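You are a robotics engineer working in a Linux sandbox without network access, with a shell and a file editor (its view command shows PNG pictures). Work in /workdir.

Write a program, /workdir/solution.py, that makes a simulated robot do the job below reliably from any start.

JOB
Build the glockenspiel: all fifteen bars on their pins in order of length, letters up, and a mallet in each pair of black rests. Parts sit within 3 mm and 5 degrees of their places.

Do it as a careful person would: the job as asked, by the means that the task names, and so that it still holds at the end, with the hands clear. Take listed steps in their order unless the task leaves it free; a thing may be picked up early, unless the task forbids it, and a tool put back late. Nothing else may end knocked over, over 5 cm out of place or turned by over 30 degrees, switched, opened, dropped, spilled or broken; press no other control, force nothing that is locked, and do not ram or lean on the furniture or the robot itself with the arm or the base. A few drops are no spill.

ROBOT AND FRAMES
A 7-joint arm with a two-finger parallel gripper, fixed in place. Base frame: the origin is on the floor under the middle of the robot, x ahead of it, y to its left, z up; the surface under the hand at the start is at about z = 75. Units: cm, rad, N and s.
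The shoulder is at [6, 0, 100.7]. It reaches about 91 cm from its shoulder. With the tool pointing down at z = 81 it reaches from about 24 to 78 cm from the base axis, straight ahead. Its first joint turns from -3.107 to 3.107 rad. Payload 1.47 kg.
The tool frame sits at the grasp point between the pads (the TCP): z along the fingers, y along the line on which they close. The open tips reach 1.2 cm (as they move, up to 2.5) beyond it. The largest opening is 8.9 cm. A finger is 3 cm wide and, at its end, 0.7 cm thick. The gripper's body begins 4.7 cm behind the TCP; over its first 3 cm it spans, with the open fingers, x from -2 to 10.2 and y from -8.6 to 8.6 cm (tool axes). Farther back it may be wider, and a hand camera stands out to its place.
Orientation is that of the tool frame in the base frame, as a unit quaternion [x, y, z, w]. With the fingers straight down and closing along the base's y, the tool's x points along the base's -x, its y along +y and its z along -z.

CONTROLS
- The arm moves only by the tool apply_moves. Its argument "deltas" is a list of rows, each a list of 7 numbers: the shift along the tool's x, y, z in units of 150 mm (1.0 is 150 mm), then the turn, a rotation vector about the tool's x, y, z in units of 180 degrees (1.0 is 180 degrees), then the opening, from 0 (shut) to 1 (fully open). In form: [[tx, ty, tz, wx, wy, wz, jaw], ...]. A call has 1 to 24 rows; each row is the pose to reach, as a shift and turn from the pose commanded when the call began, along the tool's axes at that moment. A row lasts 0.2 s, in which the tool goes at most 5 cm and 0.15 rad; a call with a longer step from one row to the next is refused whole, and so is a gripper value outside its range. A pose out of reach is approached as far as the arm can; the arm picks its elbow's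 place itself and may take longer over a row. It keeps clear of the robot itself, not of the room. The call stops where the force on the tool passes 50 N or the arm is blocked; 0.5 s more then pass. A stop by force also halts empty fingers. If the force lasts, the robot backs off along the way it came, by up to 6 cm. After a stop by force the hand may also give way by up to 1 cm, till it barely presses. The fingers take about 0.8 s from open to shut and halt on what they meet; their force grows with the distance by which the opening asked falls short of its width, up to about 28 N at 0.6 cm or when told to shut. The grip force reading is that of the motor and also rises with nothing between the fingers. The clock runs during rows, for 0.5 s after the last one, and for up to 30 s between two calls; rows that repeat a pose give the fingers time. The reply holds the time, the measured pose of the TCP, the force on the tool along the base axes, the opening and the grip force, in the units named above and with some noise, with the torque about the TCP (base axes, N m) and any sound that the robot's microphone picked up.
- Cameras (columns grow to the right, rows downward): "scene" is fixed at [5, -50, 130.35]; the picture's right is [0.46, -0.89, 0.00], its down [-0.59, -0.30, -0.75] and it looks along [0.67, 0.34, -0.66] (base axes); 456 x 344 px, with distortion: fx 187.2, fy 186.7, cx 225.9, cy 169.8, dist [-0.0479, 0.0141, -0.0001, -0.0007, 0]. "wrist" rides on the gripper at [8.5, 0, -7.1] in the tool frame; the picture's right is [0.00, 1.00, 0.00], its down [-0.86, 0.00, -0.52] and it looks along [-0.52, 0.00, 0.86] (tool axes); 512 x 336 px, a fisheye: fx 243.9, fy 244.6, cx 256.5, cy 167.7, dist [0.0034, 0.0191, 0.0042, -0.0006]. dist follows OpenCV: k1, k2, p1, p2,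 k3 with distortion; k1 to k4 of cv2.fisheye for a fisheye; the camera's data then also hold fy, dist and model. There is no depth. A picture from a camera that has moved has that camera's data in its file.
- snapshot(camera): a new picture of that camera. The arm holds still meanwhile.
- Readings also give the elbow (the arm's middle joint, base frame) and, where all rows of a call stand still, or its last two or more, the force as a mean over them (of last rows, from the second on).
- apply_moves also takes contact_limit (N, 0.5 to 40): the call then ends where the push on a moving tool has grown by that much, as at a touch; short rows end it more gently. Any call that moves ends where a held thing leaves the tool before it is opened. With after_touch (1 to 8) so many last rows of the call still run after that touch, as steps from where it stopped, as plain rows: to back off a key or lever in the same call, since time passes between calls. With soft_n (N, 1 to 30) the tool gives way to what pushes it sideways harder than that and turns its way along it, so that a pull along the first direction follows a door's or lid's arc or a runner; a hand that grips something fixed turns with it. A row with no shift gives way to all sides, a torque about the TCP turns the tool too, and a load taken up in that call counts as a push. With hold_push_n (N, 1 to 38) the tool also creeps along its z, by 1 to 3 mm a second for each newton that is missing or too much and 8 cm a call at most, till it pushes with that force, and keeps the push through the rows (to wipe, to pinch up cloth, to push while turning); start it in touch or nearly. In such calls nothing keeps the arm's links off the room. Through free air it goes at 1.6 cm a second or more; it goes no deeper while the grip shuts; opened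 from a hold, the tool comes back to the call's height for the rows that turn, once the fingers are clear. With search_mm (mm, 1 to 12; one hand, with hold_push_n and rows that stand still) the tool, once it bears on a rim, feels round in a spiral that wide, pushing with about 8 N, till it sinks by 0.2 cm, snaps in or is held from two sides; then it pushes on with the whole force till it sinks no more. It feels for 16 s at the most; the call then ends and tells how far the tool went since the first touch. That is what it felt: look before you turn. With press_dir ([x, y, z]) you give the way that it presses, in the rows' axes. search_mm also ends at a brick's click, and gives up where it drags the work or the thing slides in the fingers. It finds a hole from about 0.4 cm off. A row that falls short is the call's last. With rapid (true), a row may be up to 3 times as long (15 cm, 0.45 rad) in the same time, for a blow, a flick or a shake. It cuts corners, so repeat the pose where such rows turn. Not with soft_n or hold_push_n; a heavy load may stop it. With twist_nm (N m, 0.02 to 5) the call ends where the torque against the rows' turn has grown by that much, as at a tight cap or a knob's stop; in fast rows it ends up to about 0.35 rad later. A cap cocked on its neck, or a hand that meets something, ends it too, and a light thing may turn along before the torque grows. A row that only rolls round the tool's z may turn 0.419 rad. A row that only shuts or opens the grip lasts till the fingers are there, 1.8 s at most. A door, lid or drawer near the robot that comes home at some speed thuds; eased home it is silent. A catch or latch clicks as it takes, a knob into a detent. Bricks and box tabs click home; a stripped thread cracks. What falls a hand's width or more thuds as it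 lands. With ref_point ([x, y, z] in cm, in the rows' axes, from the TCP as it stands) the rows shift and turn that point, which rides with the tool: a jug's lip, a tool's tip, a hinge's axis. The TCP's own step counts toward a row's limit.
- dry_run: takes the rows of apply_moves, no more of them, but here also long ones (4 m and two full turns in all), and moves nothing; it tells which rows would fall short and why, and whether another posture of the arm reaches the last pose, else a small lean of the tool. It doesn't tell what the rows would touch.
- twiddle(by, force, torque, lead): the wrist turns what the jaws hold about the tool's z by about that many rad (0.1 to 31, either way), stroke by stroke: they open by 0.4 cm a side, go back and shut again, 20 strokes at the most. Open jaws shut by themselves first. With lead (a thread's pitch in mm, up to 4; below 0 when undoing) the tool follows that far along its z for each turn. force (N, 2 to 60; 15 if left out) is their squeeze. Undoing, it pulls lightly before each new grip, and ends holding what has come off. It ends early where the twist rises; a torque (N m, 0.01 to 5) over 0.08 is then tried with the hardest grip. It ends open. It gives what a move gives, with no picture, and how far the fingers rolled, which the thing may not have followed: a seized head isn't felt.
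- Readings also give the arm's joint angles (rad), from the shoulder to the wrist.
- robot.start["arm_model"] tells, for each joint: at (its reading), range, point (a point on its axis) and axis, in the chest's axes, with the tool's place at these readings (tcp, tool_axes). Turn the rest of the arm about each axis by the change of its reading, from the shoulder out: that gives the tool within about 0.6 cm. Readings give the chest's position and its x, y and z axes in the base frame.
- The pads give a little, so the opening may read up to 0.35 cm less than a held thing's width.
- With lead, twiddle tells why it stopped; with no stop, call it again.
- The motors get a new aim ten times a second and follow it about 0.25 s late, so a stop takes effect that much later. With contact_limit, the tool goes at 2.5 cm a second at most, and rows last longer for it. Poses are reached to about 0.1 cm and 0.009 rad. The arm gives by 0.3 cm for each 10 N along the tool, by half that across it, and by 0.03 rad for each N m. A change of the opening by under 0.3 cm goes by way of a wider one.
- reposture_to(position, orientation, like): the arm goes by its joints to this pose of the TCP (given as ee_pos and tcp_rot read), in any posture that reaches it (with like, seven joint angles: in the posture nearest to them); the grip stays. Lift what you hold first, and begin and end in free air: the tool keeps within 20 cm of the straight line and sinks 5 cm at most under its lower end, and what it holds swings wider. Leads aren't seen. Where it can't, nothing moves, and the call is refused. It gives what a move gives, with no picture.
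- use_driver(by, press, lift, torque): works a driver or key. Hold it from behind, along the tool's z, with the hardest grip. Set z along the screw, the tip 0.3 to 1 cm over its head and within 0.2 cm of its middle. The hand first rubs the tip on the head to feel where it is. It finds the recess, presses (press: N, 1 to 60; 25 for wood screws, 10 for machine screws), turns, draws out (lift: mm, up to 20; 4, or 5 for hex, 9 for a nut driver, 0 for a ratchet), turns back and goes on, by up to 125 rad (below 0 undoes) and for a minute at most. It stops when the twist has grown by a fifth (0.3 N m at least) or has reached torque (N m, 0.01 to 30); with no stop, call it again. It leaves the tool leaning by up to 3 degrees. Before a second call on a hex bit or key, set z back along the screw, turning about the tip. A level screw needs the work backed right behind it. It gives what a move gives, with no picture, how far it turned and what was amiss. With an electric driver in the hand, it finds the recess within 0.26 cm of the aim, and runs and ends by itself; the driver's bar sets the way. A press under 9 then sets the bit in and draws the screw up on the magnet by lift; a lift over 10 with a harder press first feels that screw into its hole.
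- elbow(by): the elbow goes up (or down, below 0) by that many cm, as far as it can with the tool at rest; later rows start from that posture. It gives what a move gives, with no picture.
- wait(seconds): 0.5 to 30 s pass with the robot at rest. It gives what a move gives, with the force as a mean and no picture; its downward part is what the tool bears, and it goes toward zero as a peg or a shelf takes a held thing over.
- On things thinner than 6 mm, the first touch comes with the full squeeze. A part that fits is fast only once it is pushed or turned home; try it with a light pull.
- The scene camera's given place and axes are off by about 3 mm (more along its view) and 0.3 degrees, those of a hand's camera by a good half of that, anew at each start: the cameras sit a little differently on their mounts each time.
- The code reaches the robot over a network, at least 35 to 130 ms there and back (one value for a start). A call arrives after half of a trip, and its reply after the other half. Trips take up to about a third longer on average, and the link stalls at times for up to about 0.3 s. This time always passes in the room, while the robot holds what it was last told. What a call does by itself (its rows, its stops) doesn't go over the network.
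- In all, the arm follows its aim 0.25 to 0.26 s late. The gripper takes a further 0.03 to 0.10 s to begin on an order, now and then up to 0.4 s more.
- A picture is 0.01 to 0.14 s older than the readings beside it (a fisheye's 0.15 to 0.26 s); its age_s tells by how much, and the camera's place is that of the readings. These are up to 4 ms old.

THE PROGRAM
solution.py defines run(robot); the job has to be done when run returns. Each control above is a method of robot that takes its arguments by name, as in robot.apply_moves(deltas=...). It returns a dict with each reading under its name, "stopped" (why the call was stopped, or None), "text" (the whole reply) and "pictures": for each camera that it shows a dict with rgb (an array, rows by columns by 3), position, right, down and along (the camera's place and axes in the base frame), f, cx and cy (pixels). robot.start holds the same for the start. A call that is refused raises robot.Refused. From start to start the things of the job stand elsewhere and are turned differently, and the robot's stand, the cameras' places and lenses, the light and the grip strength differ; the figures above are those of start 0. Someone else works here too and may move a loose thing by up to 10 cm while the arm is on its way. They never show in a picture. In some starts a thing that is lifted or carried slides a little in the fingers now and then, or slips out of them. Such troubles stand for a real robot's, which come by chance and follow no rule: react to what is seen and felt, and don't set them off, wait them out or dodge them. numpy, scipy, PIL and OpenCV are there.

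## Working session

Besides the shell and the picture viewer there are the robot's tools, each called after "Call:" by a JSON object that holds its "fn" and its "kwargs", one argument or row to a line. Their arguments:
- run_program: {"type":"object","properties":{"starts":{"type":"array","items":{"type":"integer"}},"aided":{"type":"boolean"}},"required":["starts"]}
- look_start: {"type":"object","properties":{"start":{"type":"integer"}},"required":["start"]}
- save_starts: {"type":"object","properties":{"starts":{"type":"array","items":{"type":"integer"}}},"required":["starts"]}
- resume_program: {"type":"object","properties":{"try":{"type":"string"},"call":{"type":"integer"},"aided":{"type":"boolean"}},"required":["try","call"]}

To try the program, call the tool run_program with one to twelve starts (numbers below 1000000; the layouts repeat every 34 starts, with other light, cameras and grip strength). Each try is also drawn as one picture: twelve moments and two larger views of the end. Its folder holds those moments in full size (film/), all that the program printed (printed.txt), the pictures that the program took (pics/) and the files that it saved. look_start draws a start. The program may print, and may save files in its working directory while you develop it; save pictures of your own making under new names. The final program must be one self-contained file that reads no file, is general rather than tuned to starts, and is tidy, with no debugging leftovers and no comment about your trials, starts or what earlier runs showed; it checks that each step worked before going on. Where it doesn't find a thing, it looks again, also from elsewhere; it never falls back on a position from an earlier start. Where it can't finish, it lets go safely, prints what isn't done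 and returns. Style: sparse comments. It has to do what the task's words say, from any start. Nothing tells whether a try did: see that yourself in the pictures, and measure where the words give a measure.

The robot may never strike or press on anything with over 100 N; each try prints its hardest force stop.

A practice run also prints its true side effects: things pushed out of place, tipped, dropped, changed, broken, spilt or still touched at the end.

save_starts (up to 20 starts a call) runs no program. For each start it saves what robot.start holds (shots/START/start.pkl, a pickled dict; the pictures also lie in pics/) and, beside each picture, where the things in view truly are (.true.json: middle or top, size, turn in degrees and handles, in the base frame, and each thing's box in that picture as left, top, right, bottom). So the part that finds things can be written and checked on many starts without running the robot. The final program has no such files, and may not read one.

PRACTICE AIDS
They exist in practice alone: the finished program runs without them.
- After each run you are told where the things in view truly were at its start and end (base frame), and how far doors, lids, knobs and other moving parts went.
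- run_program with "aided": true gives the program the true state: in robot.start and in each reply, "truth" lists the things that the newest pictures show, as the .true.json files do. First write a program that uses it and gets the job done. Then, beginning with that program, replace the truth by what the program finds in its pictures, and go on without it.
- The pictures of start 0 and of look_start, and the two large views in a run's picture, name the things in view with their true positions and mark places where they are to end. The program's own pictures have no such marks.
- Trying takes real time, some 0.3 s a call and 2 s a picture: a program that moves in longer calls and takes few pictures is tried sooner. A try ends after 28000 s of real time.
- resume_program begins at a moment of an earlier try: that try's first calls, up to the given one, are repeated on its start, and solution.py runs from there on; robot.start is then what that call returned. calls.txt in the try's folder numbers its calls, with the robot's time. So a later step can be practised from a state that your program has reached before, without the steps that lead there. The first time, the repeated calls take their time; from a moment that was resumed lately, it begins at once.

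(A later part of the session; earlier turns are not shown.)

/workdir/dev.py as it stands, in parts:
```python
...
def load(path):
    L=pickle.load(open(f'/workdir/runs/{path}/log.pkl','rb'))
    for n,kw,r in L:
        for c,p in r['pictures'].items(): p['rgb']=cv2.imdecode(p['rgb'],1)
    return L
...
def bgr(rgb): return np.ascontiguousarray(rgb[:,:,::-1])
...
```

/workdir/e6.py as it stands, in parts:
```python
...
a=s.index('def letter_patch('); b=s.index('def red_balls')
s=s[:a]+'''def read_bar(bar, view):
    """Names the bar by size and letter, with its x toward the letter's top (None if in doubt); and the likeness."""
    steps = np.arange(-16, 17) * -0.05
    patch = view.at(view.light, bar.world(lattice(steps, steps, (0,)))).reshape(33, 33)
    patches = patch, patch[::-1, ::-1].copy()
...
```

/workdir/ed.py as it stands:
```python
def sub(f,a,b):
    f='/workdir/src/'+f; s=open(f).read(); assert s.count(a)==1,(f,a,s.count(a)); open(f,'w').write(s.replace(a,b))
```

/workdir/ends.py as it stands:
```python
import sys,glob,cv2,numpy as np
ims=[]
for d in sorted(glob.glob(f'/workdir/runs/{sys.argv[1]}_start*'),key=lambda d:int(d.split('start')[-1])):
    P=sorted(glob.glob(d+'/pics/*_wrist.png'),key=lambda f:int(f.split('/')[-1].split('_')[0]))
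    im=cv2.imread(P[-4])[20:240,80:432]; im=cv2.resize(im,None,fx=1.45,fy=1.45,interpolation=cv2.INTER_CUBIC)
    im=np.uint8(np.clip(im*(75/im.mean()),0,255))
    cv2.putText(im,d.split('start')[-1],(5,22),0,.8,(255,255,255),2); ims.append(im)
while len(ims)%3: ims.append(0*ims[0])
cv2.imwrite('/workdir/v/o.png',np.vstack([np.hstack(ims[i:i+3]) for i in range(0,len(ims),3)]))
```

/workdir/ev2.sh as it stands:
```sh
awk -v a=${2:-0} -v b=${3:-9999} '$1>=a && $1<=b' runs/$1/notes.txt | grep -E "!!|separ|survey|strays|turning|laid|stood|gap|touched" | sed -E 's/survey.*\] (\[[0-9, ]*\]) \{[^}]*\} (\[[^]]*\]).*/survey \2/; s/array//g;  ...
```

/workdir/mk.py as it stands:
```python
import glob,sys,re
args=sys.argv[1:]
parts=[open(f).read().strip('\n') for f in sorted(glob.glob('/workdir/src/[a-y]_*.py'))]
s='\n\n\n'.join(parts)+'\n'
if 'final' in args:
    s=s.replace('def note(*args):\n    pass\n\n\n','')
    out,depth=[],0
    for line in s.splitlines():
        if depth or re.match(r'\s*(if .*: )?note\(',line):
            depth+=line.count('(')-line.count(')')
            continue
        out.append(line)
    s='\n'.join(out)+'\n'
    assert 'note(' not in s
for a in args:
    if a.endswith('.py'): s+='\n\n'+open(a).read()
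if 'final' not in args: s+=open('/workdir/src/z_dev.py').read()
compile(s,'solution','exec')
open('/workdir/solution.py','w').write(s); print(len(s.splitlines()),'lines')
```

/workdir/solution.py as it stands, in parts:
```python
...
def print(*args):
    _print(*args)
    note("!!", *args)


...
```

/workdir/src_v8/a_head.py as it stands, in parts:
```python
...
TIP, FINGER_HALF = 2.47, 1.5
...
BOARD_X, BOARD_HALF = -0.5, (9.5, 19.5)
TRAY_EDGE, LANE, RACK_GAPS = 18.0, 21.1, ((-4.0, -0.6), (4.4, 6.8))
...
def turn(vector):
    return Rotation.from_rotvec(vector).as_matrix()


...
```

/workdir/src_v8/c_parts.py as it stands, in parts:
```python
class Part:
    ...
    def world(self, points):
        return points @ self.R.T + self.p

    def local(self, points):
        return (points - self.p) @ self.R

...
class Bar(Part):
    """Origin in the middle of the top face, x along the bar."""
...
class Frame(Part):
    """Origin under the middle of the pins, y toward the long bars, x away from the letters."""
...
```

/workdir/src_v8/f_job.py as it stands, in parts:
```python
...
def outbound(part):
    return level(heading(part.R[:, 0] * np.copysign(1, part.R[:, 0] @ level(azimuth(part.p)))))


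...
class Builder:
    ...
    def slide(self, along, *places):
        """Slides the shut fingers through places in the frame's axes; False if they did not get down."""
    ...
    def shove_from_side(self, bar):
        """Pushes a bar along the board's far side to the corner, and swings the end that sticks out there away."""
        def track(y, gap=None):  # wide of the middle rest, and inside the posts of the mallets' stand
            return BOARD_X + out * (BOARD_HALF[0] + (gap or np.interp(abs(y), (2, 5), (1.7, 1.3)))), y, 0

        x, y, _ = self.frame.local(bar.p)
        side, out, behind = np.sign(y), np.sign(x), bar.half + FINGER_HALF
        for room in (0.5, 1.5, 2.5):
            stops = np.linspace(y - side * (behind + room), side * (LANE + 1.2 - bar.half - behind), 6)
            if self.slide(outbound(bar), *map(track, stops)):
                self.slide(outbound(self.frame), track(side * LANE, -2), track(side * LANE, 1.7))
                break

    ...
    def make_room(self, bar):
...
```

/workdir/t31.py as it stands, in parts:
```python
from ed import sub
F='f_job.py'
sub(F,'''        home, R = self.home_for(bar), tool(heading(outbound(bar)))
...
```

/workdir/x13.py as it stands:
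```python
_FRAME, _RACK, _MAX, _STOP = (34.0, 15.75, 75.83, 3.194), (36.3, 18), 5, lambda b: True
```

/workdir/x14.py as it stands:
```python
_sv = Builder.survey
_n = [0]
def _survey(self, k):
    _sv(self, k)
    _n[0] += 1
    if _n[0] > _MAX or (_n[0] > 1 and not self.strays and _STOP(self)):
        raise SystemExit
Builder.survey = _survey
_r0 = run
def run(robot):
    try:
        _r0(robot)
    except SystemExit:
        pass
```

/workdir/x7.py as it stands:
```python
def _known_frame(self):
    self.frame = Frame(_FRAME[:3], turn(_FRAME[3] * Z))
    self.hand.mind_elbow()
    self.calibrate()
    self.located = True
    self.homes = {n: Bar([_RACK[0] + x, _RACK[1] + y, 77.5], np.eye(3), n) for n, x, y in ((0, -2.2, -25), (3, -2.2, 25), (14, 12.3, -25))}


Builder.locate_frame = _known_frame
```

```bash
cd /workdir && python mk.py final && awk 'length>120' solution.py && python - <<'E'
import ast,re,collections
src=open('solution.py').read(); t=ast.parse(src)
words=collections.Counter(re.findall(r'[A-Za-z_]\w*',src))
names=set()
for n in ast.walk(t):
    if isinstance(n,(ast.FunctionDef,ast.ClassDef)): names.add(n.name)
    if isinstance(n,ast.Attribute) and isinstance(n.ctx,ast.Store): names.add(n.attr)
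for n in t.body:
    if isinstance(n,ast.Assign):
        names|={x.id for tg in n.targets for x in ast.walk(tg) if isinstance(x,ast.Name)}
print('once:',[n for n in names if words[n]<2])
for f in ast.walk(t):
    if isinstance(f,ast.FunctionDef):
        st={x.id for x in ast.walk(f) if isinstance(x,ast.Name) and isinstance(x.ctx,ast.Store)}|{a.arg for a in f.args.args}
        ld={x.id for x in ast.walk(f) if isinstance(x,ast.Name) and isinstance(x.ctx,ast.Load)}
        u=st-ld-{'_','self'}
        if u: print(f.name,u)
print([ (i+1,l.strip()) for i,l in enumerate(src.splitlines()) if '#' in l])
print('triple blank', [m.start() for m in re.finditer(r'\n\n\n\n',src)])
print(re.findall(r'print\(.*',src))
E
sed -n 78,365p solution.py
```

```text
1384 lines
once: ['run']
outline {'eye'}
[(28, 'BLOOM = 0.1  # bright metal looks a little larger, and so nearer, than it is'), (30, "# Heights are over the frame's underside, which lies on the tray's mat."), (1111, '# Short rising strokes do not wedge a bar against the mat.'), (1131, "def track(y, gap=None):  # wide of the middle rest, and inside the posts of the mallets' stand"), (1195, 'depth = 0.75 if self.tries(bar) % 3 else 0.3  # a shallow grip takes only the top one of a stack')]
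triple blank []
['print("Setback:", setback)', 'print("Not in place: " + ", ".join(missing) if missing else "The glockenspiel is built.")']


class View:
    """A wrist picture, with the camera's pose corrected by its mounting error."""

    def __init__(self, picture, tcp, axes, opening, mount):
        self.tcp, self.axes = tcp, axes
        self.focal = np.array([picture["f"], picture["fy"]])
        self.centre = np.array([picture["cx"], picture["cy"]])
        self.lens = np.r_[np.asarray(picture["dist"])[::-1], 1.0]
        given = np.array([picture["right"], picture["down"], picture["along"]]).T
        self.given = np.array(picture["position"], float), Rotation.from_matrix(given).as_matrix()
        self.remount(mount)
        self.clear = np.ones(picture["rgb"].shape[:2], np.float32)
        self.mask_hand(opening)
        self.classify(np.asarray(picture["rgb"], np.float32))

    def remount(self, mount):
        position, axes = self.given
        self.eye, self.R = position + axes @ mount[:3], axes @ turn(mount[3:])

    def project(self, points):
        q = (points - self.eye) @ self.R
        r = np.hypot(q[..., 0], q[..., 1]) + 1e-9
        angle = np.minimum(np.arctan2(r, q[..., 2]), 1.6)
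        scale = angle * np.polyval(self.lens, angle ** 2) / r
        return q[..., :2] * scale[..., None] * self.focal + self.centre

    def sample(self, image, pixels):
        shape = pixels.shape[:-1]
        grid = pixels.reshape(shape[0], -1, 2).astype(np.float32)
        return cv2.remap(image, grid, None, cv2.INTER_LINEAR).reshape(shape + image.shape[2:])

    def at(self, image, points):
        return self.sample(image, self.project(points))

    def hull(self, points):
        return cv2.convexHull(np.round(self.project(points)).astype(np.int32))

    def block(self, points):
        hull = self.hull(points)
        cv2.fillConvexPoly(self.clear, hull, 0)
        cv2.polylines(self.clear, [hull], True, 0, 3)

    def mask_hand(self, opening):
        rows, columns = np.indices(self.clear.shape)
        self.clear[np.hypot(columns - self.centre[0], rows - self.centre[1]) > 1.1 * self.focal[0]] = 0
        self.clear[:2], self.clear[-2:], self.clear[:, :2], self.clear[:, -2:] = 0, 0, 0, 0
        inner, tip = opening / 2, min(TIP, 3.7 - 0.28 * opening)
        boxes = [lattice((-2.2, 2.2), np.linspace(-5.3, 5.3, 7), (-4.7, -6.0))]
        for side in (-1, 1):
            boxes.append(lattice((-1.5, 1.5), side * (inner + np.array([0, 1.0])), (tip, tip - 4.5)))
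            boxes.append(lattice((-1.6, 1.6), side * (inner + np.array([0.2, 1.9])), (tip - 3.2, tip - 7)))
            boxes.append(lattice((-1.4, 1.4), side * np.linspace(inner + 1, inner + 5.5, 4), (tip - 5.4, -6)))
        for box in boxes:
            self.block(self.tcp + box @ self.axes.T)

    def classify(self, rgb):
        """Scores each pixel for each material, with the green mat as the colour reference."""
        rgb = cv2.GaussianBlur(rgb, (0, 0), 0.6)
        log = np.log(rgb + 4)
        green = (log[..., 0] < log[..., 1]) & (log[..., 2] < log[..., 1] - 0.1) & (rgb[..., 1] > 28)
        green &= self.clear > 0
        if green.sum() > 1500:
            rgb = rgb * np.clip(np.array([48, 55, 43]) / np.median(rgb[green], axis=0), 0.55, 1.6)
            rgb = rgb.astype(np.float32)
            log = np.log(rgb + 4)
        r, b, g = log[..., 0] - log[..., 1], log[..., 2] - log[..., 1], rgb[..., 1]
        self.light = rgb[..., 0].copy()
        self.shine = rgb @ np.float32([-0.5, 0.3, 1.0])
        self.straw = rgb @ np.float32([-0.25, 1.25, -0.3])
        self.blush = rgb @ np.float32([1.0, -1.3, 0.0])
        self.metal = ramp(b - r, -0.55, -0.37) * ramp(g, 62, 85) * ramp(r, -0.14, -0.06)
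        self.wood = ramp(r, 0.08, 0.18) * ramp(r, 0.46, 0.36) * ramp(b - r, -0.4, -0.52) * ramp(g, 45, 70)
        self.mat = ramp(r, 0.05, -0.05) * ramp(b, -0.05, -0.15) * ramp(g, 110, 85)
        self.felt = ramp(r, 0.5, 0.75) * ramp(b, -0.3, -0.1)
        self.black = ramp(rgb.max(axis=2), 52, 34)
        self.red = ramp(r, 0.75, 1.05) * ramp(rgb[..., 0], 50, 80) * ramp(b, -0.55, -0.4)

    def edges(self, part, span):
        points, along, outward, group, shown = part.outline(part.local(self.eye))
        pixels = self.project(part.world(points))
        tangent = unit(self.project(part.world(points + 0.01 * along)) - pixels)
        normal = tangent[:, ::-1] * [1, -1]
        outside = self.project(part.world(points + 0.01 * outward)) - pixels
        normal *= np.sign((outside * normal).sum(axis=1))[:, None]
        offsets = np.arange(-span - 1.5, span + 1.6, 0.5)
        line = pixels[:, None] + offsets[:, None] * normal[:, None]
        profile = np.zeros(line.shape[:2])
        for index, image in enumerate(part.contrast(self)):
            rows = group == index
            for shift in (-0.8, 0, 0.8):
                profile[rows] += self.sample(image, line[rows] + shift * tangent[rows, None]) / 3
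        fall = profile[:, :-4] - profile[:, 4:]
        offsets = offsets[2:-2]
        peak = (fall[:, 1:-1] >= fall[:, :-2]) & (fall[:, 1:-1] > fall[:, 2:])
        merit = peak * np.sqrt(np.maximum(fall[:, 1:-1], 0)) * np.exp(-0.7 * (offsets[1:-1] / span) ** 2)
        k = merit.argmax(axis=1) + 1
        before, top, after = (fall[np.arange(len(k)), k + d] for d in (-1, 0, 1))
        offset = offsets[k] + 0.25 * np.clip((before - after) / (before - 2 * top + after - 1e-9), -1, 1)
        shown = shown & (self.sample(self.clear, pixels) > 0.99)
        weight = shown * (merit.max(axis=1) > 0) * ramp(top, 4, 16)
        return pixels + offset[:, None] * normal, normal, weight, offset, group, shown


class Part:
    """A rigid part. Subclasses give its outline in groups, each brighter inside in one image."""

    def __init__(self, p, R, note=0.0):
        self.p, self.R, self.note = np.array(p, float), R, note

    def world(self, points):
        return points @ self.R.T + self.p

    def local(self, points):
        return (points - self.p) @ self.R

    def moved(self, step):
        return type(self)(self.world(step[:3]), self.R @ turn(step[3:6]), self.note + step[6])

    def carried(self, shift, rotation=np.eye(3)):
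        return type(self)(rotation @ self.p + shift, rotation @ self.R, self.note)

    @staticmethod
    def join(*groups):
        columns = [[], [], [], [], []]
        for number, points, along, outward, shown in groups:
            values = (points, along + 0 * points, outward + 0 * points,
                      np.full(len(points), number), np.ones(len(points), bool) & shown)
            for column, value in zip(columns, values):
                column.append(value)
        return [np.concatenate(column) for column in columns]


class Bar(Part):
    """Origin in the middle of the top face, x along the bar."""

    @property
    def half(self):
        return bar_length(self.note) / 2

    def hull(self, margin=0.0):
        reach = self.half + margin
        return self.world(lattice(np.linspace(-reach, reach, 9),
                                  (-BAR_HALF - margin, BAR_HALF + margin), (0, -BAR_THICK)))

    def rim(self):
        side = np.linspace(-1, 1, 9)[:, None] * self.half * X + BAR_HALF * Y
        return self.world(np.vstack([side, -side]))

    def contrast(self, view):
        return [view.shine] * 4

    def fitness(self, view):
        sides, *ends, holes = np.nan_to_num(support(self, [view]))
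        return 0.25 * sides + 0.25 * max(ends) + 0.5 * holes

    def outline(self, eye):
        along = np.linspace(-1, 1, 18)[:, None] * (self.half - 0.3) * X
        across = np.linspace(-0.7, 0.7, 7)[:, None] * Y
        ring = np.array([level(a) for a in np.arange(12) * np.pi / 6])
        groups = []
        for side in (-1, 1):
            groups += [(0, along + side * BAR_HALF * Y, X, side * Y, True),
                       (1 + (side > 0), across + side * self.half * X, Y, side * X, True),
                       (3, side * pin_offset(self.note) * X + HOLE_R * ring, np.cross(Z, ring), -ring, True)]
        return self.join(*groups)


class Frame(Part):
    """Origin under the middle of the pins, y toward the long bars, x away from the letters."""

    PINS = np.array([[side * pin_offset(n), (7 - n) * PIN_PITCH, PIN_TOP - PIN_R]
                     for n in NOTES for side in (-1, 1)])
    RESTS = lattice((-REST_X, REST_X), REST_Y, (0,))

    def seat(self, note):
        return Bar(self.world(np.array([0, (7 - note) * PIN_PITCH, FELT + BAR_THICK])), self.R, note)

    def cradle(self, side, way):
        head = np.array([side * REST_X, np.mean(REST_Y) + way * HEAD_TO_MIDDLE, REST_FLOOR + SHAFT_R])
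        return Mallet(self.world(head), self.R @ turn(way * np.pi / 2 * Z))

    def relief(self):
        board = lattice(*(np.arange(-half, half + 0.5) for half in BOARD_HALF), (BOARD,)) + BOARD_X * X
        rails = [(side * pin_offset(note) + edge, (7 - note) * PIN_PITCH, FELT)
                 for note, side, edge in lattice(np.linspace(-0.7, 14.7, 45), (-1, 1), (-0.5, 0.5))]
        corners = lattice((-1, 1), (-1, 1), (1,)) * np.r_[REST_HALF, REST_TOP]
        rests = [rest + corner for rest in self.RESTS for corner in corners]
        return self.world(np.vstack([board, rails, self.PINS + PIN_R * Z, rests]))

    def contrast(self, view):
        return [-view.light] * 2

    def outline(self, eye):
        sight = unit(self.PINS - eye)
        aside = unit(np.cross(sight, Z))
        above = np.cross(aside, sight)
        near = np.linalg.norm(self.PINS - eye, axis=1) < 2.2 * eye[2]
        groups = []
        for side, drop in itertools.product((-1, 1), (0.15, 0.55)):
            groups.append((0, self.PINS + side * PIN_R * aside - drop * Z, Z, side * aside, near))
        for angle in (-0.7, 0, 0.7):
            outward = np.cos(angle) * above + np.sin(angle) * aside
            groups.append((0, self.PINS + PIN_R * outward, np.cross(sight, outward), outward, near))
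        posts = np.repeat(self.RESTS, 5, axis=0) + np.tile(np.linspace(2.4, REST_TOP - 0.3, 5), 4)[:, None] * Z
        for corner in lattice((-1, 1), (-1, 1), (0,)):
            points = posts + corner * np.r_[REST_HALF, 0]
            facing = ((eye - points) * corner > 0).sum(axis=1)
            near = np.linalg.norm(points - eye, axis=1) < 2.2 * eye[2]
            groups.append((1, points, Z, corner, near & (facing == 1)))
        return self.join(*groups)


class Mallet(Part):
    """Origin in the middle of the head, x from the handle toward the head."""

    def hull(self, margin=0.0):
        reach = HEAD_R + margin
        return self.world(lattice(np.linspace(-SHAFT_LENGTH, reach, 12), (-reach, reach), (-SHAFT_R, SHAFT_R)))

    def contrast(self, view):
        return [view.blush, view.straw]

    def fitness(self, view):
        return np.nan_to_num(support(self, [view])[0])

    def outline(self, eye):
        sight = unit(-eye)
        aside = unit(np.cross(X, sight))
        ahead = np.cross(sight, aside)
        angles = np.linspace(-2.3, 2.3, 20)[:, None]
        outward = np.cos(angles) * ahead + np.sin(angles) * aside
        shaft = np.linspace(-SHAFT_LENGTH + 0.5, -1.5, 30)[:, None] * X
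        return self.join((0, HEAD_R * outward, np.cross(sight, outward), outward, True),
                         (1, shaft + SHAFT_R * aside, X, aside, True),
                         (1, shaft - SHAFT_R * aside, X, -aside, True))


def fit(part, views, freedom, spans=(6, 4, 2.5, 2), mount=None):
    """Lays the part's outline on the pictures' edges.

    freedom: how far the part may plausibly be off in shift, turn (own axes) and note.
    With mount given, the camera's mounting error is fitted too, in place.
    """
    freedom = np.r_[freedom, np.zeros(6) if mount is None else [0.3] * 3 + [0.006] * 3]
    free = np.flatnonzero(freedom)
    step = np.r_[np.zeros(7), np.zeros(6) if mount is None else mount]

    def misfit(step, found):
        guess, errors = part.moved(step), []
        for view, (pixels, normal, *_) in zip(views, found):
            if mount is not None:
                view.remount(step[7:])
            points = guess.world(guess.outline(guess.local(view.eye))[0])
            errors.append(((view.project(points) - pixels) * normal).sum(axis=1))
        return np.concatenate(errors)

    for span in spans:
        found = [view.edges(part.moved(step), span) for view in views]
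        weight = np.concatenate([edges[2] for edges in found])
        error = misfit(step, found)
        slope = np.array([misfit(step + 1e-4 * np.eye(13)[k], found) - error for k in free]).T / 1e-4
        change = np.zeros(len(free))
        for scale in np.geomspace(span, span / 4, 5):
            trust = weight / (1 + ((error + slope @ change) / scale) ** 2) ** 2
            stiffness = np.diag(freedom[free] ** -2.0)
            change = -np.linalg.solve(slope.T @ (trust[:, None] * slope) + stiffness,
                                      slope.T @ (trust * error) + stiffness @ step[free])
        step[free] += change
        misfit(step, found)
    if mount is not None:
        mount[:] = step[7:]
    return part.moved(step)


def support(part, views):
    """For each group of the outline, the share that lies on edges; nan where too little is in sight."""
    _, _, weight, offset, group, shown = (np.concatenate(c) for c in zip(*(v.edges(part, 2) for v in views)))
    good = (weight > 0.15) & (np.abs(offset) < 1.3)
    return np.array([good[rows].mean() if rows.sum() >= 4 else np.nan
                     for rows in (shown & (group == g) for g in range(group.max() + 1))])


def ground(centre, half, z, cell):
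    steps = np.arange(-half, half + cell / 2, cell)
    x, y = np.meshgrid(centre[0] + steps, centre[1] + steps)
    return np.dstack([x, y, np.full_like(x, z)])
```

```bash
cd /workdir && python - <<'E'
from ed import *
sub('f_job.py','''        def track(y, gap=None):  # wide of the middle rest, and inside the posts of the mallets' stand
            return BOARD_X + out * (BOARD_HALF[0] + (gap or np.interp(abs(y), (2, 5), (1.7, 1.3)))), y, 0
''','''        def beside(gap, y):
            return BOARD_X + out * (BOARD_HALF[0] + gap), y, 0
''')
sub('f_job.py','''            if self.slide(outbound(bar), *map(track, stops)):
                self.slide(outbound(self.frame), track(side * LANE, -2), track(side * LANE, 1.7))
''','''            gaps = np.interp(abs(stops), (2, 5), (1.7, 1.3))  # wide of the middle rest, inside the mallets' stand
            if self.slide(outbound(bar), *map(beside, gaps, stops)):
                self.slide(outbound(self.frame), beside(-2, side * LANE), beside(1.7, side * LANE))
''')
E
python - <<'E'
from dev import *
class H:
    aim=np.zeros(6); p=np.zeros(3); opening=0; reply={'stopped':None}
    def follow(s,poses,**k): print('   ',len(poses),'strokes, last',b.frame.local(poses[-2][0])-TIP*Z)
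    def rise_to(s,z): pass
b=Builder.__new__(Builder); b.hand=H(); b.frame=Frame([36.3,28,75.8],np.eye(3))
def d(p,R,f,opening=None): b.hand.aim=np.r_[p,0,0,0]; b.hand.p=p; print('  down',b.frame.local(p)-TIP*Z)
b.descend=d; b.bars=b.strays=[]
for loc,yaw in (((1,21,.5),0),((1,-21,.5),0),((10.5,6,.5),1.57),((10.5,-9,.5),1.57),((0,4,2.1),1.57)):
    print(loc); b.make_room(Bar(b.frame.world(np.array(loc,float)),turn(yaw*Z),8))
E
python mk.py x10.py
```

```text
(1, 21, 0.5)
  down [-0.6  24.1   0.05]
    2 strokes, last [-0.6  22.4   0.25]
  down [-6.339 21.1    0.05 ]
    8 strokes, last [ 4.821 21.1    0.25 ]
(1, -21, 0.5)
  down [ -0.6  -24.1    0.05]
    2 strokes, last [ -0.6  -22.4    0.25]
  down [ -6.339 -21.1     0.05 ]
    8 strokes, last [  4.821 -21.1     0.25 ]
(10.5, 6, 0.5)
  down [10.7   -1.339  0.05 ]
    10 strokes, last [10.3   10.121  0.25 ]
  down [ 7.   21.1   0.05]
    4 strokes, last [10.7  21.1   0.25]
(10.5, -9, 0.5)
  down [10.7   -1.661  0.05 ]
    10 strokes, last [ 10.3   -10.121   0.25 ]
  down [  7.   -21.1    0.05]
    4 strokes, last [ 10.7  -21.1    0.25]
(0, 4, 2.1)
  down [-0.006 -3.639  1.65 ]
    4 strokes, last [-0.002  1.161  1.85 ]
1502 lines
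```

Call:
{"fn": "run_program", "kwargs": {
  "starts": [3,8,11,17,22,28]
}}

```text
start 3: the program ran to its end; ended at 865 s after 549 calls; force stops 0; side effects: none; picture: runs/056_start3/film.png
truly, at the start (base frame, cm): glockenspiel frame middle [35.8, 33.0, 78.5], turned -90.0 degrees; chime bar middle [34.1, 8.0, 77.2], turned -93.0 degrees; chime bar middle [34.1, 68.2, 77.2], turned -88.0 degrees; chime bar middle [34.1, -7.3, 77.2], turned -90.0 degrees; chime bar middle [34.1, 58.0, 77.2], turned -92.0 degrees; chime bar middle [34.1, 2.9, 77.2], turned -87.0 degrees; chime bar middle [34.1, 73.3, 77.2], turned -89.0 degrees; chime bar middle [34.1, -2.2, 77.2], turned -91.0 degrees; chime bar middle [34.1, 63.1, 77.2], turned -93.0 degrees; chime bar middle [48.6, -2.2, 77.2], turned -88.0 degrees; chime bar middle [48.6, 73.3, 77.2], turned -90.0 degrees; chime bar middle [48.6, 2.9, 77.2], turned -92.0 degrees; chime bar middle [48.6, 58.0, 77.2], turned -87.0 degrees; chime bar middle [48.6, -7.3, 77.2], turned -89.0 degrees; chime bar middle [48.6, 68.2, 77.2], turned -91.0 degrees; chime bar middle [48.6, 8.0, 77.2], turned -93.0 degrees
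truly, at the end (base frame, cm): glockenspiel frame middle [35.8, 33.0, 78.5], turned -90.0 degrees; chime bar middle [36.4, 50.2, 79.8], turned -90.0 degrees; chime bar middle [36.4, 47.7, 79.8], turned -90.0 degrees; chime bar middle [36.4, 45.3, 79.8], turned -90.0 degrees; chime bar middle [36.4, 42.9, 79.8], turned -90.0 degrees; chime bar middle [36.4, 40.3, 79.8], turned -90.0 degrees; chime bar middle [36.3, 37.9, 79.8], turned -89.0 degrees; chime bar middle [36.3, 35.4, 79.8], turned -90.0 degrees; chime bar middle [36.4, 33.0, 79.8], turned -90.0 degrees; chime bar middle [36.4, 30.6, 79.8], turned -90.0 degrees; chime bar middle [36.4, 28.1, 79.8], turned -90.0 degrees; chime bar middle [36.4, 25.6, 79.8], turned -90.0 degrees; chime bar middle [36.4, 23.2, 79.8], turned -90.0 degrees; chime bar middle [36.4, 20.8, 79.8], turned -90.0 degrees; chime bar middle [36.4, 18.3, 79.8], turned -89.0 degrees; chime bar middle [36.4, 15.8, 79.8], turned -90.0 degrees
Setback: dropped
Setback: dropped
Setback: the grip missed
Setback: a bar is not where it was
Setback: the grip missed
Setback: dropped
Setback: a bar is not where it was
Setback: a bar is not where it was
Setback: the grip missed
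Setback: dropped
Setback: dropped
The glockenspiel is built.

start 8: the program ran to its end; ended at 721 s after 455 calls; force stops 0; side effects: none; picture: runs/056_start8/film.png
truly, at the start (base frame, cm): glockenspiel frame middle [45.8, 18.0, 78.5], turned -90.0 degrees; chime bar middle [44.1, -7.0, 77.2], turned -93.0 degrees; chime bar middle [44.1, 53.2, 77.2], turned -88.0 degrees; chime bar middle [44.1, -22.3, 77.2], turned -90.0 degrees; chime bar middle [44.1, 43.0, 77.2], turned -92.0 degrees; chime bar middle [44.1, -12.1, 77.2], turned -87.0 degrees; chime bar middle [44.1, 58.3, 77.2], turned -89.0 degrees; chime bar middle [44.1, -17.2, 77.2], turned -91.0 degrees; chime bar middle [44.1, 48.1, 77.2], turned -93.0 degrees; chime bar middle [58.6, -17.2, 77.2], turned -88.0 degrees; chime bar middle [58.6, 58.3, 77.2], turned -90.0 degrees; chime bar middle [58.6, -12.1, 77.2], turned -92.0 degrees; chime bar middle [58.6, 43.0, 77.2], turned -87.0 degrees; chime bar middle [58.6, -22.3, 77.2], turned -89.0 degrees; chime bar middle [58.6, 53.2, 77.2], turned -91.0 degrees; chime bar middle [58.6, -7.0, 77.2], turned -93.0 degrees
truly, at the end (base frame, cm): glockenspiel frame middle [45.8, 18.0, 78.5], turned -90.0 degrees; chime bar middle [46.3, 35.2, 79.8], turned -90.0 degrees; chime bar middle [46.4, 32.7, 79.8], turned -90.0 degrees; chime bar middle [46.4, 30.2, 79.8], turned -90.0 degrees; chime bar middle [46.3, 27.7, 79.8], turned -90.0 degrees; chime bar middle [46.3, 25.4, 79.8], turned -90.0 degrees; chime bar middle [46.4, 22.9, 79.8], turned -90.0 degrees; chime bar middle [46.3, 20.4, 79.8], turned -90.0 degrees; chime bar middle [46.3, 18.0, 79.8], turned -90.0 degrees; chime bar middle [46.4, 15.6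, 79.8], turned -90.0 degrees; chime bar middle [46.3, 13.2, 79.8], turned -90.0 degrees; chime bar middle [46.4, 10.6, 79.8], turned -90.0 degrees; chime bar middle [46.3, 8.1, 79.8], turned -90.0 degrees; chime bar middle [46.4, 5.7, 79.8], turned -90.0 degrees; chime bar middle [46.3, 3.2, 79.8], turned -90.0 degrees; chime bar middle [46.4, 0.8, 79.8], turned -90.0 degrees
Setback: dropped
Setback: dropped
Setback: dropped
Setback: dropped
Setback: dropped
The glockenspiel is built.

start 11: the program ran to its end; ended at 832 s after 525 calls; force stops 0; side effects: none; picture: runs/056_start11/film.png
truly, at the start (base frame, cm): glockenspiel frame middle [35.8, 28.0, 78.5], turned -90.0 degrees; chime bar middle [34.1, 3.0, 77.2], turned -93.0 degrees; chime bar middle [34.1, 63.2, 77.2], turned -88.0 degrees; chime bar middle [34.1, -12.3, 77.2], turned -90.0 degrees; chime bar middle [34.1, 53.0, 77.2], turned -92.0 degrees; chime bar middle [34.1, -2.1, 77.2], turned -87.0 degrees; chime bar middle [34.1, 68.3, 77.2], turned -89.0 degrees; chime bar middle [34.1, -7.2, 77.2], turned -91.0 degrees; chime bar middle [34.1, 58.1, 77.2], turned -93.0 degrees; chime bar middle [48.6, -7.2, 77.2], turned -88.0 degrees; chime bar middle [48.6, 68.3, 77.2], turned -90.0 degrees; chime bar middle [48.6, -2.1, 77.2], turned -92.0 degrees; chime bar middle [48.6, 53.0, 77.2], turned -87.0 degrees; chime bar middle [48.6, -12.3, 77.2], turned -89.0 degrees; chime bar middle [48.6, 63.2, 77.2], turned -91.0 degrees; chime bar middle [48.6, 3.0, 77.2], turned -93.0 degrees
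truly, at the end (base frame, cm): glockenspiel frame middle [35.8, 28.0, 78.5], turned -90.0 degrees; chime bar middle [36.3, 45.1, 79.8], turned -90.0 degrees; chime bar middle [36.3, 42.7, 79.8], turned -90.0 degrees; chime bar middle [36.3, 40.2, 79.8], turned -90.0 degrees; chime bar middle [36.3, 37.9, 79.8], turned -90.0 degrees; chime bar middle [36.4, 35.3, 79.8], turned -90.0 degrees; chime bar middle [36.4, 32.9, 79.8], turned -91.0 degrees; chime bar middle [36.4, 30.4, 79.8], turned -90.0 degrees; chime bar middle [36.4, 28.1, 79.8], turned -90.0 degrees; chime bar middle [36.4, 25.6, 79.8], turned -90.0 degrees; chime bar middle [36.4, 23.1, 79.8], turned -90.0 degrees; chime bar middle [36.3, 20.7, 79.8], turned -90.0 degrees; chime bar middle [36.4, 18.2, 79.8], turned -90.0 degrees; chime bar middle [36.4, 15.8, 79.8], turned -91.0 degrees; chime bar middle [36.3, 13.3, 79.8], turned -90.0 degrees; chime bar middle [36.4, 10.8, 79.8], turned -90.0 degrees
Setback: dropped
Setback: dropped
Setback: dropped
Setback: dropped
Setback: dropped
The glockenspiel is built.

start 17: the program ran to its end; ended at 1237 s after 745 calls; force stops 0; side effects: none; picture: runs/056_start17/film.png
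truly, at the start (base frame, cm): glockenspiel frame middle [35.8, 33.0, 78.5], turned -90.0 degrees; chime bar middle [34.1, 8.0, 77.2], turned -93.0 degrees; chime bar middle [34.1, 68.2, 77.2], turned -88.0 degrees; chime bar middle [34.1, -7.3, 77.2], turned -90.0 degrees; chime bar middle [34.1, 58.0, 77.2], turned -92.0 degrees; chime bar middle [34.1, 2.9, 77.2], turned -87.0 degrees; chime bar middle [34.1, 73.3, 77.2], turned -89.0 degrees; chime bar middle [34.1, -2.2, 77.2], turned -91.0 degrees; chime bar middle [34.1, 63.1, 77.2], turned -93.0 degrees; chime bar middle [48.6, -2.2, 77.2], turned -88.0 degrees; chime bar middle [48.6, 73.3, 77.2], turned -90.0 degrees; chime bar middle [48.6, 2.9, 77.2], turned -92.0 degrees; chime bar middle [48.6, 58.0, 77.2], turned -87.0 degrees; chime bar middle [48.6, -7.3, 77.2], turned -89.0 degrees; chime bar middle [48.6, 68.2, 77.2], turned -91.0 degrees; chime bar middle [48.6, 8.0, 77.2], turned -93.0 degrees
truly, at the end (base frame, cm): glockenspiel frame middle [35.3, 33.0, 78.5], turned -89.0 degrees; chime bar middle [35.6, 50.1, 79.8], turned -89.0 degrees; chime bar middle [35.6, 47.6, 79.8], turned -89.0 degrees; chime bar middle [35.7, 45.3, 79.8], turned -89.0 degrees; chime bar middle [35.7, 42.8, 79.8], turned -90.0 degrees; chime bar middle [35.8, 40.4, 79.8], turned -89.0 degrees; chime bar middle [35.8, 37.8, 79.8], turned -88.0 degrees; chime bar middle [35.9, 35.4, 79.8], turned -89.0 degrees; chime bar middle [35.9, 32.9, 79.8], turned -89.0 degrees; chime bar middle [35.9, 30.5, 79.8], turned -89.0 degrees; chime bar middle [36.0, 28.0, 79.8], turned -89.0 degrees; chime bar middle [36.0, 25.7, 79.8], turned -89.0 degrees; chime bar middle [36.0, 23.2, 79.8], turned -88.0 degrees; chime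 bar middle [36.1, 20.8, 79.8], turned -89.0 degrees; chime bar middle [36.2, 18.4, 79.8], turned -89.0 degrees; chime bar middle [36.2, 15.9, 79.8], turned -89.0 degrees
Setback: dropped
Setback: dropped
Setback: dropped
Setback: a stray bar is stuck
Setback: stopped in row 7: the held thing left the tool; the commanded pose is now the measured one
Setback: dropped
Setback: stopped in row 7: the held thing left the tool; the commanded pose is now the measured one
Setback: a mallet cannot be gripped
Setback: dropped
The glockenspiel is built.

start 22: the program ran to its end; ended at 1622 s after 1001 calls; force stops 0; side effects: none; picture: runs/056_start22/film.png
truly, at the start (base frame, cm): glockenspiel frame middle [40.8, 28.0, 78.5], turned -90.0 degrees; chime bar middle [39.1, 3.0, 77.2], turned -93.0 degrees; chime bar middle [39.1, 63.2, 77.2], turned -88.0 degrees; chime bar middle [39.1, -12.3, 77.2], turned -90.0 degrees; chime bar middle [39.1, 53.0, 77.2], turned -92.0 degrees; chime bar middle [39.1, -2.1, 77.2], turned -87.0 degrees; chime bar middle [39.1, 68.3, 77.2], turned -89.0 degrees; chime bar middle [39.1, -7.2, 77.2], turned -91.0 degrees; chime bar middle [39.1, 58.1, 77.2], turned -93.0 degrees; chime bar middle [53.6, -7.2, 77.2], turned -88.0 degrees; chime bar middle [53.6, 68.3, 77.2], turned -90.0 degrees; chime bar middle [53.6, -2.1, 77.2], turned -92.0 degrees; chime bar middle [53.6, 53.0, 77.2], turned -87.0 degrees; chime bar middle [53.6, -12.3, 77.2], turned -89.0 degrees; chime bar middle [53.6, 63.2, 77.2], turned -91.0 degrees; chime bar middle [53.6, 3.0, 77.2], turned -93.0 degrees
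truly, at the end (base frame, cm): glockenspiel frame middle [40.7, 28.0, 78.5], turned -90.0 degrees; chime bar middle [41.2, 45.1, 79.8], turned -89.0 degrees; chime bar middle [41.3, 42.7, 79.8], turned -90.0 degrees; chime bar middle [41.2, 40.3, 79.8], turned -91.0 degrees; chime bar middle [41.2, 37.8, 79.8], turned -90.0 degrees; chime bar middle [41.2, 35.4, 79.8], turned -90.0 degrees; chime bar middle [41.2, 33.0, 79.8], turned -90.0 degrees; chime bar middle [41.3, 30.4, 79.8], turned -90.0 degrees; chime bar middle [41.2, 28.0, 79.8], turned -89.0 degrees; chime bar middle [41.2, 25.6, 79.8], turned -91.0 degrees; chime bar middle [41.2, 23.2, 79.8], turned -90.0 degrees; chime bar middle [41.3, 20.7, 79.8], turned -89.0 degrees; chime bar middle [41.3, 18.3, 79.8], turned -90.0 degrees; chime bar middle [41.3, 15.8, 79.8], turned -90.0 degrees; chime bar middle [41.2, 13.3, 79.8], turned -89.0 degrees; chime bar middle [41.2, 10.9, 79.8], turned -90.0 degrees
Setback: dropped
Setback: dropped
Setback: dropped
Setback: dropped
Setback: dropped
The glockenspiel is built.

start 28: the program ran to its end; ended at 774 s after 480 calls; force stops 0; side effects: none; picture: runs/056_start28/film.png
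truly, at the start (base frame, cm): glockenspiel frame middle [35.8, 28.0, 78.5], turned -90.0 degrees; chime bar middle [34.1, 3.0, 77.2], turned -93.0 degrees; chime bar middle [34.1, 63.2, 77.2], turned -88.0 degrees; chime bar middle [34.1, -12.3, 77.2], turned -90.0 degrees; chime bar middle [34.1, 53.0, 77.2], turned -92.0 degrees; chime bar middle [34.1, -2.1, 77.2], turned -87.0 degrees; chime bar middle [34.1, 68.3, 77.2], turned -89.0 degrees; chime bar middle [34.1, -7.2, 77.2], turned -91.0 degrees; chime bar middle [34.1, 58.1, 77.2], turned -93.0 degrees; chime bar middle [48.6, -7.2, 77.2], turned -88.0 degrees; chime bar middle [48.6, 68.3, 77.2], turned -90.0 degrees; chime bar middle [48.6, -2.1, 77.2], turned -92.0 degrees; chime bar middle [48.6, 53.0, 77.2], turned -87.0 degrees; chime bar middle [48.6, -12.3, 77.2], turned -89.0 degrees; chime bar middle [48.6, 63.2, 77.2], turned -91.0 degrees; chime bar middle [48.6, 3.0, 77.2], turned -93.0 degrees
truly, at the end (base frame, cm): glockenspiel frame middle [35.8, 28.0, 78.5], turned -90.0 degrees; chime bar middle [36.3, 45.1, 79.8], turned -90.0 degrees; chime bar middle [36.4, 42.6, 79.8], turned -90.0 degrees; chime bar middle [36.4, 40.2, 79.8], turned -90.0 degrees; chime bar middle [36.2, 37.8, 79.8], turned -89.0 degrees; chime bar middle [36.4, 35.3, 79.8], turned -90.0 degrees; chime bar middle [36.4, 32.8, 79.8], turned -90.0 degrees; chime bar middle [36.4, 30.4, 79.8], turned -91.0 degrees; chime bar middle [36.4, 28.1, 79.8], turned -90.0 degrees; chime bar middle [36.3, 25.6, 79.8], turned -90.0 degrees; chime bar middle [36.3, 23.1, 79.8], turned -90.0 degrees; chime bar middle [36.2, 20.7, 79.8], turned -90.0 degrees; chime bar middle [36.3, 18.2, 79.8], turned -90.0 degrees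; chime bar middle [36.3, 15.8, 79.8], turned -90.0 degrees; chime bar middle [36.2, 13.3, 79.8], turned -90.0 degrees; chime bar middle [36.2, 10.9, 79.8], turned -90.0 degrees
Setback: dropped
Setback: the grip missed
Setback: dropped
Setback: dropped
Setback: stopped in row 8: the held thing left the tool; the commanded pose is now the measured one
Setback: dropped
Setback: dropped
The glockenspiel is built.
```

```bash
cd /workdir && bash ev2.sh 056_start22 0 9999 110 | cut -c1-6000; python ends.py 056
```

```text
 30 survey [-0.0 2.9 10.8 13.7 6.9 3.9 9.8 5.8 1.0 12.9 7.8 4.9 1.9 8.9 11.8]; 80 DROP 7.0 2 13 [-0.7 11.1 9.7 ]; 81 dropped; 99 survey [ 6.8 3.9 9.7 0.9 5.9 12.8 7.8 4.9 1.9 8.8 11.8]; 166 DROP 13.0 13 17 [ -0.4 -14.7 9.5]; 167 dropped; 185 strays [(([ 0.5, -11.5, 5.9]), 8.6, ([ 0.0, -0. , 1. ]))]; 185 survey [ 7.8 2.0 4.9 8.8 11.9 ]; 193 laid [-0.0 -0.1 1.5 ] 0.5; 214 survey [12.8 7.9 5. 1.9 8.8 11.9]; 283 DROP 9.0 6 14 [-0.4 -4.8 9.7]; 284 dropped; 302 survey [ 8.8 11.9]; 319 turning [10.8 7.0 0.5] [12.2 25.0 1.9] 0; 345 survey [8.9]; 351 turning [11.2 16.9 0.6] [12.3 24.9 1.9] 0; 354 t1.4; 380 survey [8.8]; 386 turning [11.2 17.0 0.5] [12.3 24.9 1.9] 0; 389 t1.4; 415 strays [(([11.2, 16.9, 0.6]), 10.1, ([0. , 0.0, 1. ])), (([11.1, 17.0, 0.4]), 10.8, ([0., 0., 1.]))]; 415 survey []; 416 gap 0.6 False None [0.7, 0.7, 0.0, 1.3, 0.0, 1.0, -0.7]; 418 t0.9; 444 survey [8.8]; 450 turning [11.2 17. 0.5] [12.3 24.9 1.9] 0; 453 t1.4; 479 survey [8.9]; 485 turning [11.2 17.0 0.6] [12.4 24.9 1.9] 0; 488 t1.3; 514 strays [(([11.1, 17.0, 0.5]), 10.4, ([0., 0., 1.])), (([11.2, 16.9, 0.4]), 10.1, ([-0. , -0.0, 1. ]))]; 514 survey []; 517 t1.0; 543 survey [8.8]; 549 turning [11.2 16.9 0.5] [12.3 24.9 1.9] 0; 552 t1.4; 578 survey [8.8]; 592 DROP m0 3 11 [-7.3 -5.0 9.6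]; 593 dropped; 611 survey [8.8]; 645 DROP m1 1 9 [ 7.8 -11.2 9.6]; 646 dropped; 664 survey [8.8]; 670 turning [11.2 17.0 0.6] [12.3 24.9 1.9] 0; 673 t1.3; 699 strays [(([11.2, 16.9, 0.5]), 10.1, ([ 0. , -0.0, 1. ])), (([11.1, 16.9, 0.5]), 10.4, ([0., 0., 1.]))]; 699 survey []; 702 t1.0; 728 survey [8.8]; 734 turning [11.2 16.9 0.6] [12.3 24.9 1.9] 0; 737 t1.4; 763 survey [8.8]; 769 turning [11.2 16.9 0.5] [12.3 24.9 1.9] 0; 772 t1.4; 798 strays [(([11.2, 16.9, 0.5]), 10.1, ([ 0. , -0.0, 1. ])), (([11.2, 17.0, 0.4]), 10.4, ([0., 0., 1.]))]; 798 survey []; 801 t1.0; 827 survey [8.8]; 833 turning [11.2 17. 0.5] [12.3 24.9 1.9] 0; 836 t1.4; 867 survey [8.9]; 873 turning [12.3 16.7 0.5] [12.4 24.9 1.9] 0; 876 t0.2; 881 laid [ 0.0 0.1 -0.0] 1.9; 900 survey [8.8]; 912 t-0.0; 939 survey [8.8]; 945 turning [12.6 24.9 1.8] [12.4 24.9 1.9] 0; 948 t0.2; 953 stood [ 0.0 0.1 -0.1 ] STOP; 954 gap 1.0 False None [0.5, 0.8, 0.6, 1.5, -1.3, 0.9, 1.7]; 954 laid over [0.3 0.1 0.9] 2.0; 974 survey [8.8];1001 survey [];1001 The glockenspiel is built.;
```

View /workdir/v/o.png

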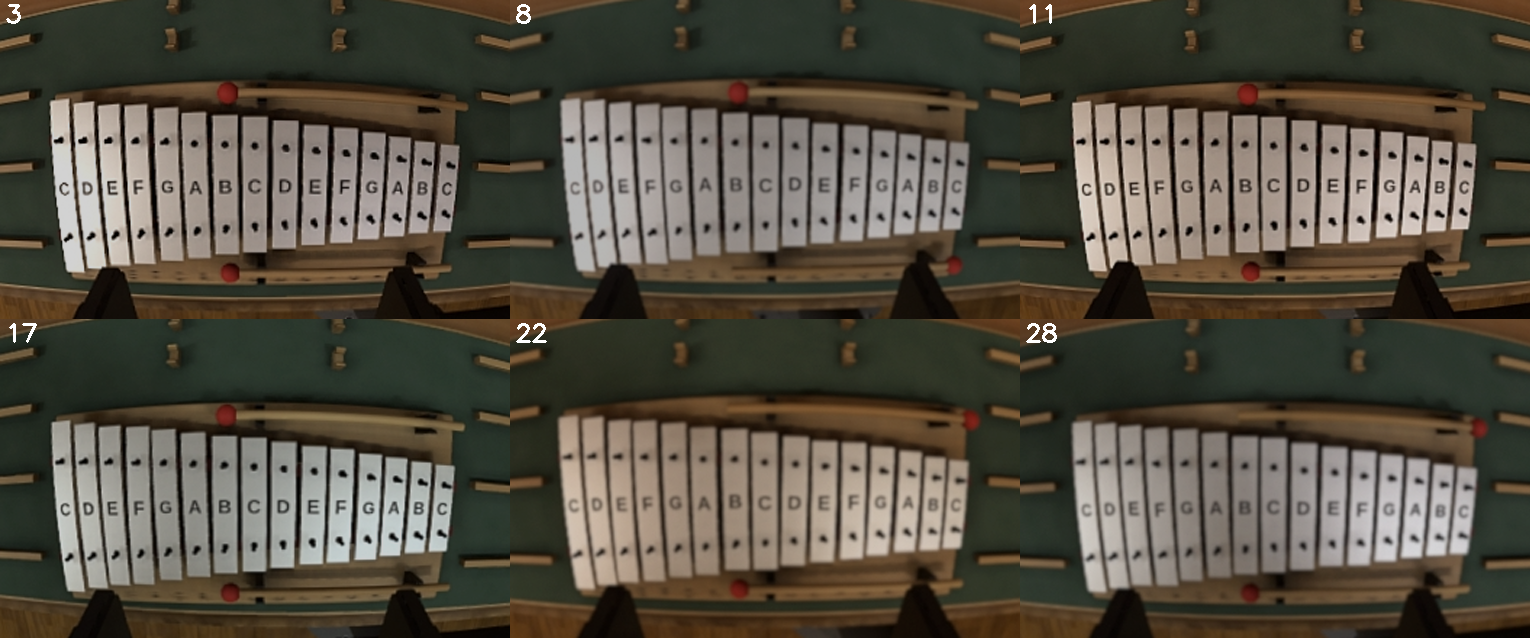

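```bash
cd /workdir && awk '($1>=316 && $1<=400) || ($1>=826 && $1<=882)' runs/056_start22/notes.txt | grep -vE "seat |prongs|rested|unwound|read " | cut -c1-130; python - <<'E'
from dev import *
L=load('056_start22')
ims=[]
for i in (348,870):
    while L[i][0]!='snapshot': i-=1
    im=bgr(L[i][2]['pictures']['wrist']['rgb']); im=np.uint8(np.clip(im*(85/im.mean()),0,255)); ims.append(cv2.resize(im,None,fx=1.5,fy=1.5,interpolation=cv2.INTER_CUBIC))
cv2.imwrite('v/o.png',np.hstack(ims))
E
```

```text
 316   lowered [0.01 0.   0.88] None [0.5, -0.2, -0.3]
 319   turning [10.86  7.04  0.58] [12.28 25.02  1.93] 0
 322   behind [10.75 -0.03  2.54] 0.23
 324   shoved [10.44 10.58  2.62] None
 327   behind [ 7.03 21.11  3.26] 0.29
 345 survey [41.32 27.97 75.73] [0.9  0.95] [0, 1, 2, 3, 4, 5, 6, 7, 8, 10, 11, 12, 13, 14] {} [8.9] [(array([54.34, 38.02, 77.52]
 347   inspect [52.54 44.96 76.38] [ 0.01 -0.01  0.06] 8.99 [1.   1.   1.   0.96]
 349   inspect [52.54 44.95 76.36] [ 0.01 -0.01  0.04] 9.07 [1.   1.   1.   0.96]
 351   inspect [52.54 44.95 76.34] [-0.   -0.02  0.03] 9.07 [1.   1.   1.   0.96]
 351   turning [11.24 16.97  0.61] [12.38 24.94  1.93] 0
 354   touched [ 0.08 -0.05  1.4 ] [-0.3, -1.0, -0.1]
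 356   behind [10.35  9.94  3.25] 0.32
 359   behind [10.4   8.83  3.26] 0.32
 362   behind [10.34  8.    3.25] 0.32
 380 survey [41.28 27.93 75.73] [0.91 0.97] [0, 1, 2, 3, 4, 5, 6, 7, 8, 10, 11, 12, 13, 14] {} [8.86] [(array([54.37, 37.97, 77.39
 382   inspect [52.56 44.96 76.36] [ 0.05 -0.03  0.12] 8.96 [1. 1. 1. 1.]
 384   inspect [52.55 44.92 76.29] [ 0.02 -0.03  0.06] 8.94 [1. 1. 1. 1.]
 386   inspect [52.55 44.94 76.32] [ 0.04 -0.02  0.09] 8.98 [1.   1.   1.   0.93]
 386   turning [11.26 17.02  0.59] [12.39 24.99  1.93] 0
 389   touched [-0.02  0.02  1.45] [-0.9, -0.1, -0.2]
 391   behind [10.35  9.97  3.26] 0.24
 394   behind [10.36  8.99  3.27] 0.24
 397   behind [10.35  8.03  3.25] 0.24
 827 survey [41.29 27.94 75.73] [0.9  0.88] [0, 1, 2, 3, 4, 5, 6, 7, 8, 10, 11, 12, 13, 14] {-1: 1} [8.89] [(array([55.54, 15.55, 
 829   inspect [52.56 44.98 76.34] [ 0.06 -0.05  0.11] 8.89 [1.   1.   1.   0.83]
 831   inspect [52.56 44.97 76.34] [ 0.05 -0.05  0.11] 8.98 [1.   1.   1.   0.94]
 833   inspect [52.57 44.94 76.29] [ 0.02 -0.06  0.05] 8.95 [1.   1.   1.   0.94]
 833   turning [11.27 17.    0.56] [12.38 24.97  1.93] 0
 836   touched [ 0.2  -0.15  1.48] [0.6, -0.2, 1.5]
 838   behind [10.27  9.97  3.26] 0.17
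 841   behind [10.33  8.96  3.25] 0.17
 844   behind [10.49  8.02  2.55] 0.09
 845   shoved [10.45 10.55  2.71] None
 848   behind [ 6.98 21.12  2.6 ] 0.18
 849   shoved [10.47 21.14  2.64] None
 867 survey [41.28 27.98 75.73] [0.9  0.87] [0, 1, 2, 3, 4, 5, 6, 7, 8, 10, 11, 12, 13, 14] {-1: 1} [8.92] [(array([55.53, 15.56, 
 869   inspect [53.6  44.81 76.38] [ 0.06 -0.03  0.08] 9.01 [1. 1. 1. 1.]
 871   inspect [53.59 44.78 76.31] [ 0.02 -0.03  0.01] 8.99 [1.   1.   1.   0.96]
 873   inspect [53.59 44.77 76.28] [ 0.01 -0.03 -0.02] 8.99 [1.   1.   1.   0.96]
 873   turning [12.34 16.76  0.56] [12.45 24.91  1.93] 0
 876   touched [ 0.03 -0.02  0.29] [-0.3, -0.5, 0.0]
 878   gripped 1.98 [-0.05  0.05  0.33]
 879   lifted True [0.2, 0.1, -0.6]
 881   laid [ 0.06  0.14 -0.05] 1.98
```

View /workdir/v/o.png

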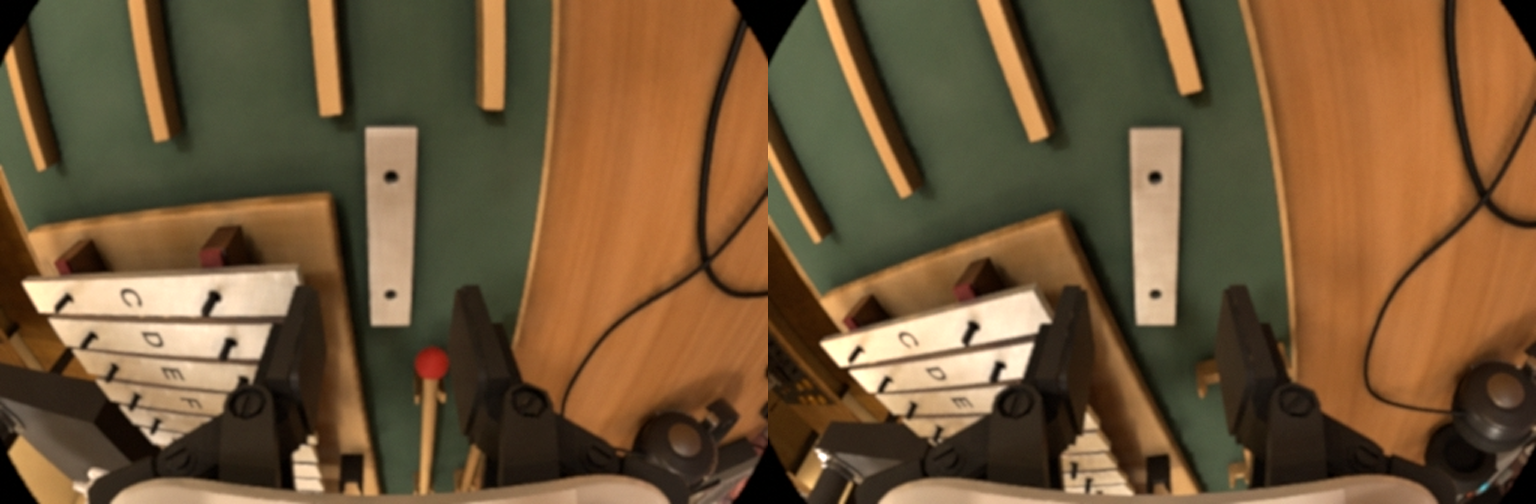

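```bash
cd /workdir && python - <<'E'
from ed import *
sub('f_job.py','(2, 5), (1.7, 1.3))','(2, 5), (1.7, 1.45))')
sub('f_job.py','''            if self.slide(outbound(bar), *map(beside, gaps, stops)):
                self.slide(outbound(self.frame), beside(-2, side * LANE), beside(1.7, side * LANE))
''','''            if abs(y) + bar.half > LANE + 0.5 or self.slide(outbound(bar), *map(beside, gaps, stops)):
                self.slide(outbound(self.frame), beside(-2.7, side * (LANE + 0.3)), beside(1.7, side * LANE))
''')
E
echo '_FRAME, _RACK, _MAX, _STOP = (41.3, 27.95, 75.75, 0), (41.3, 28), 3, lambda b: False' > x13.py && python mk.py x7.py x13.py x14.py
```

```text
1500 lines
```

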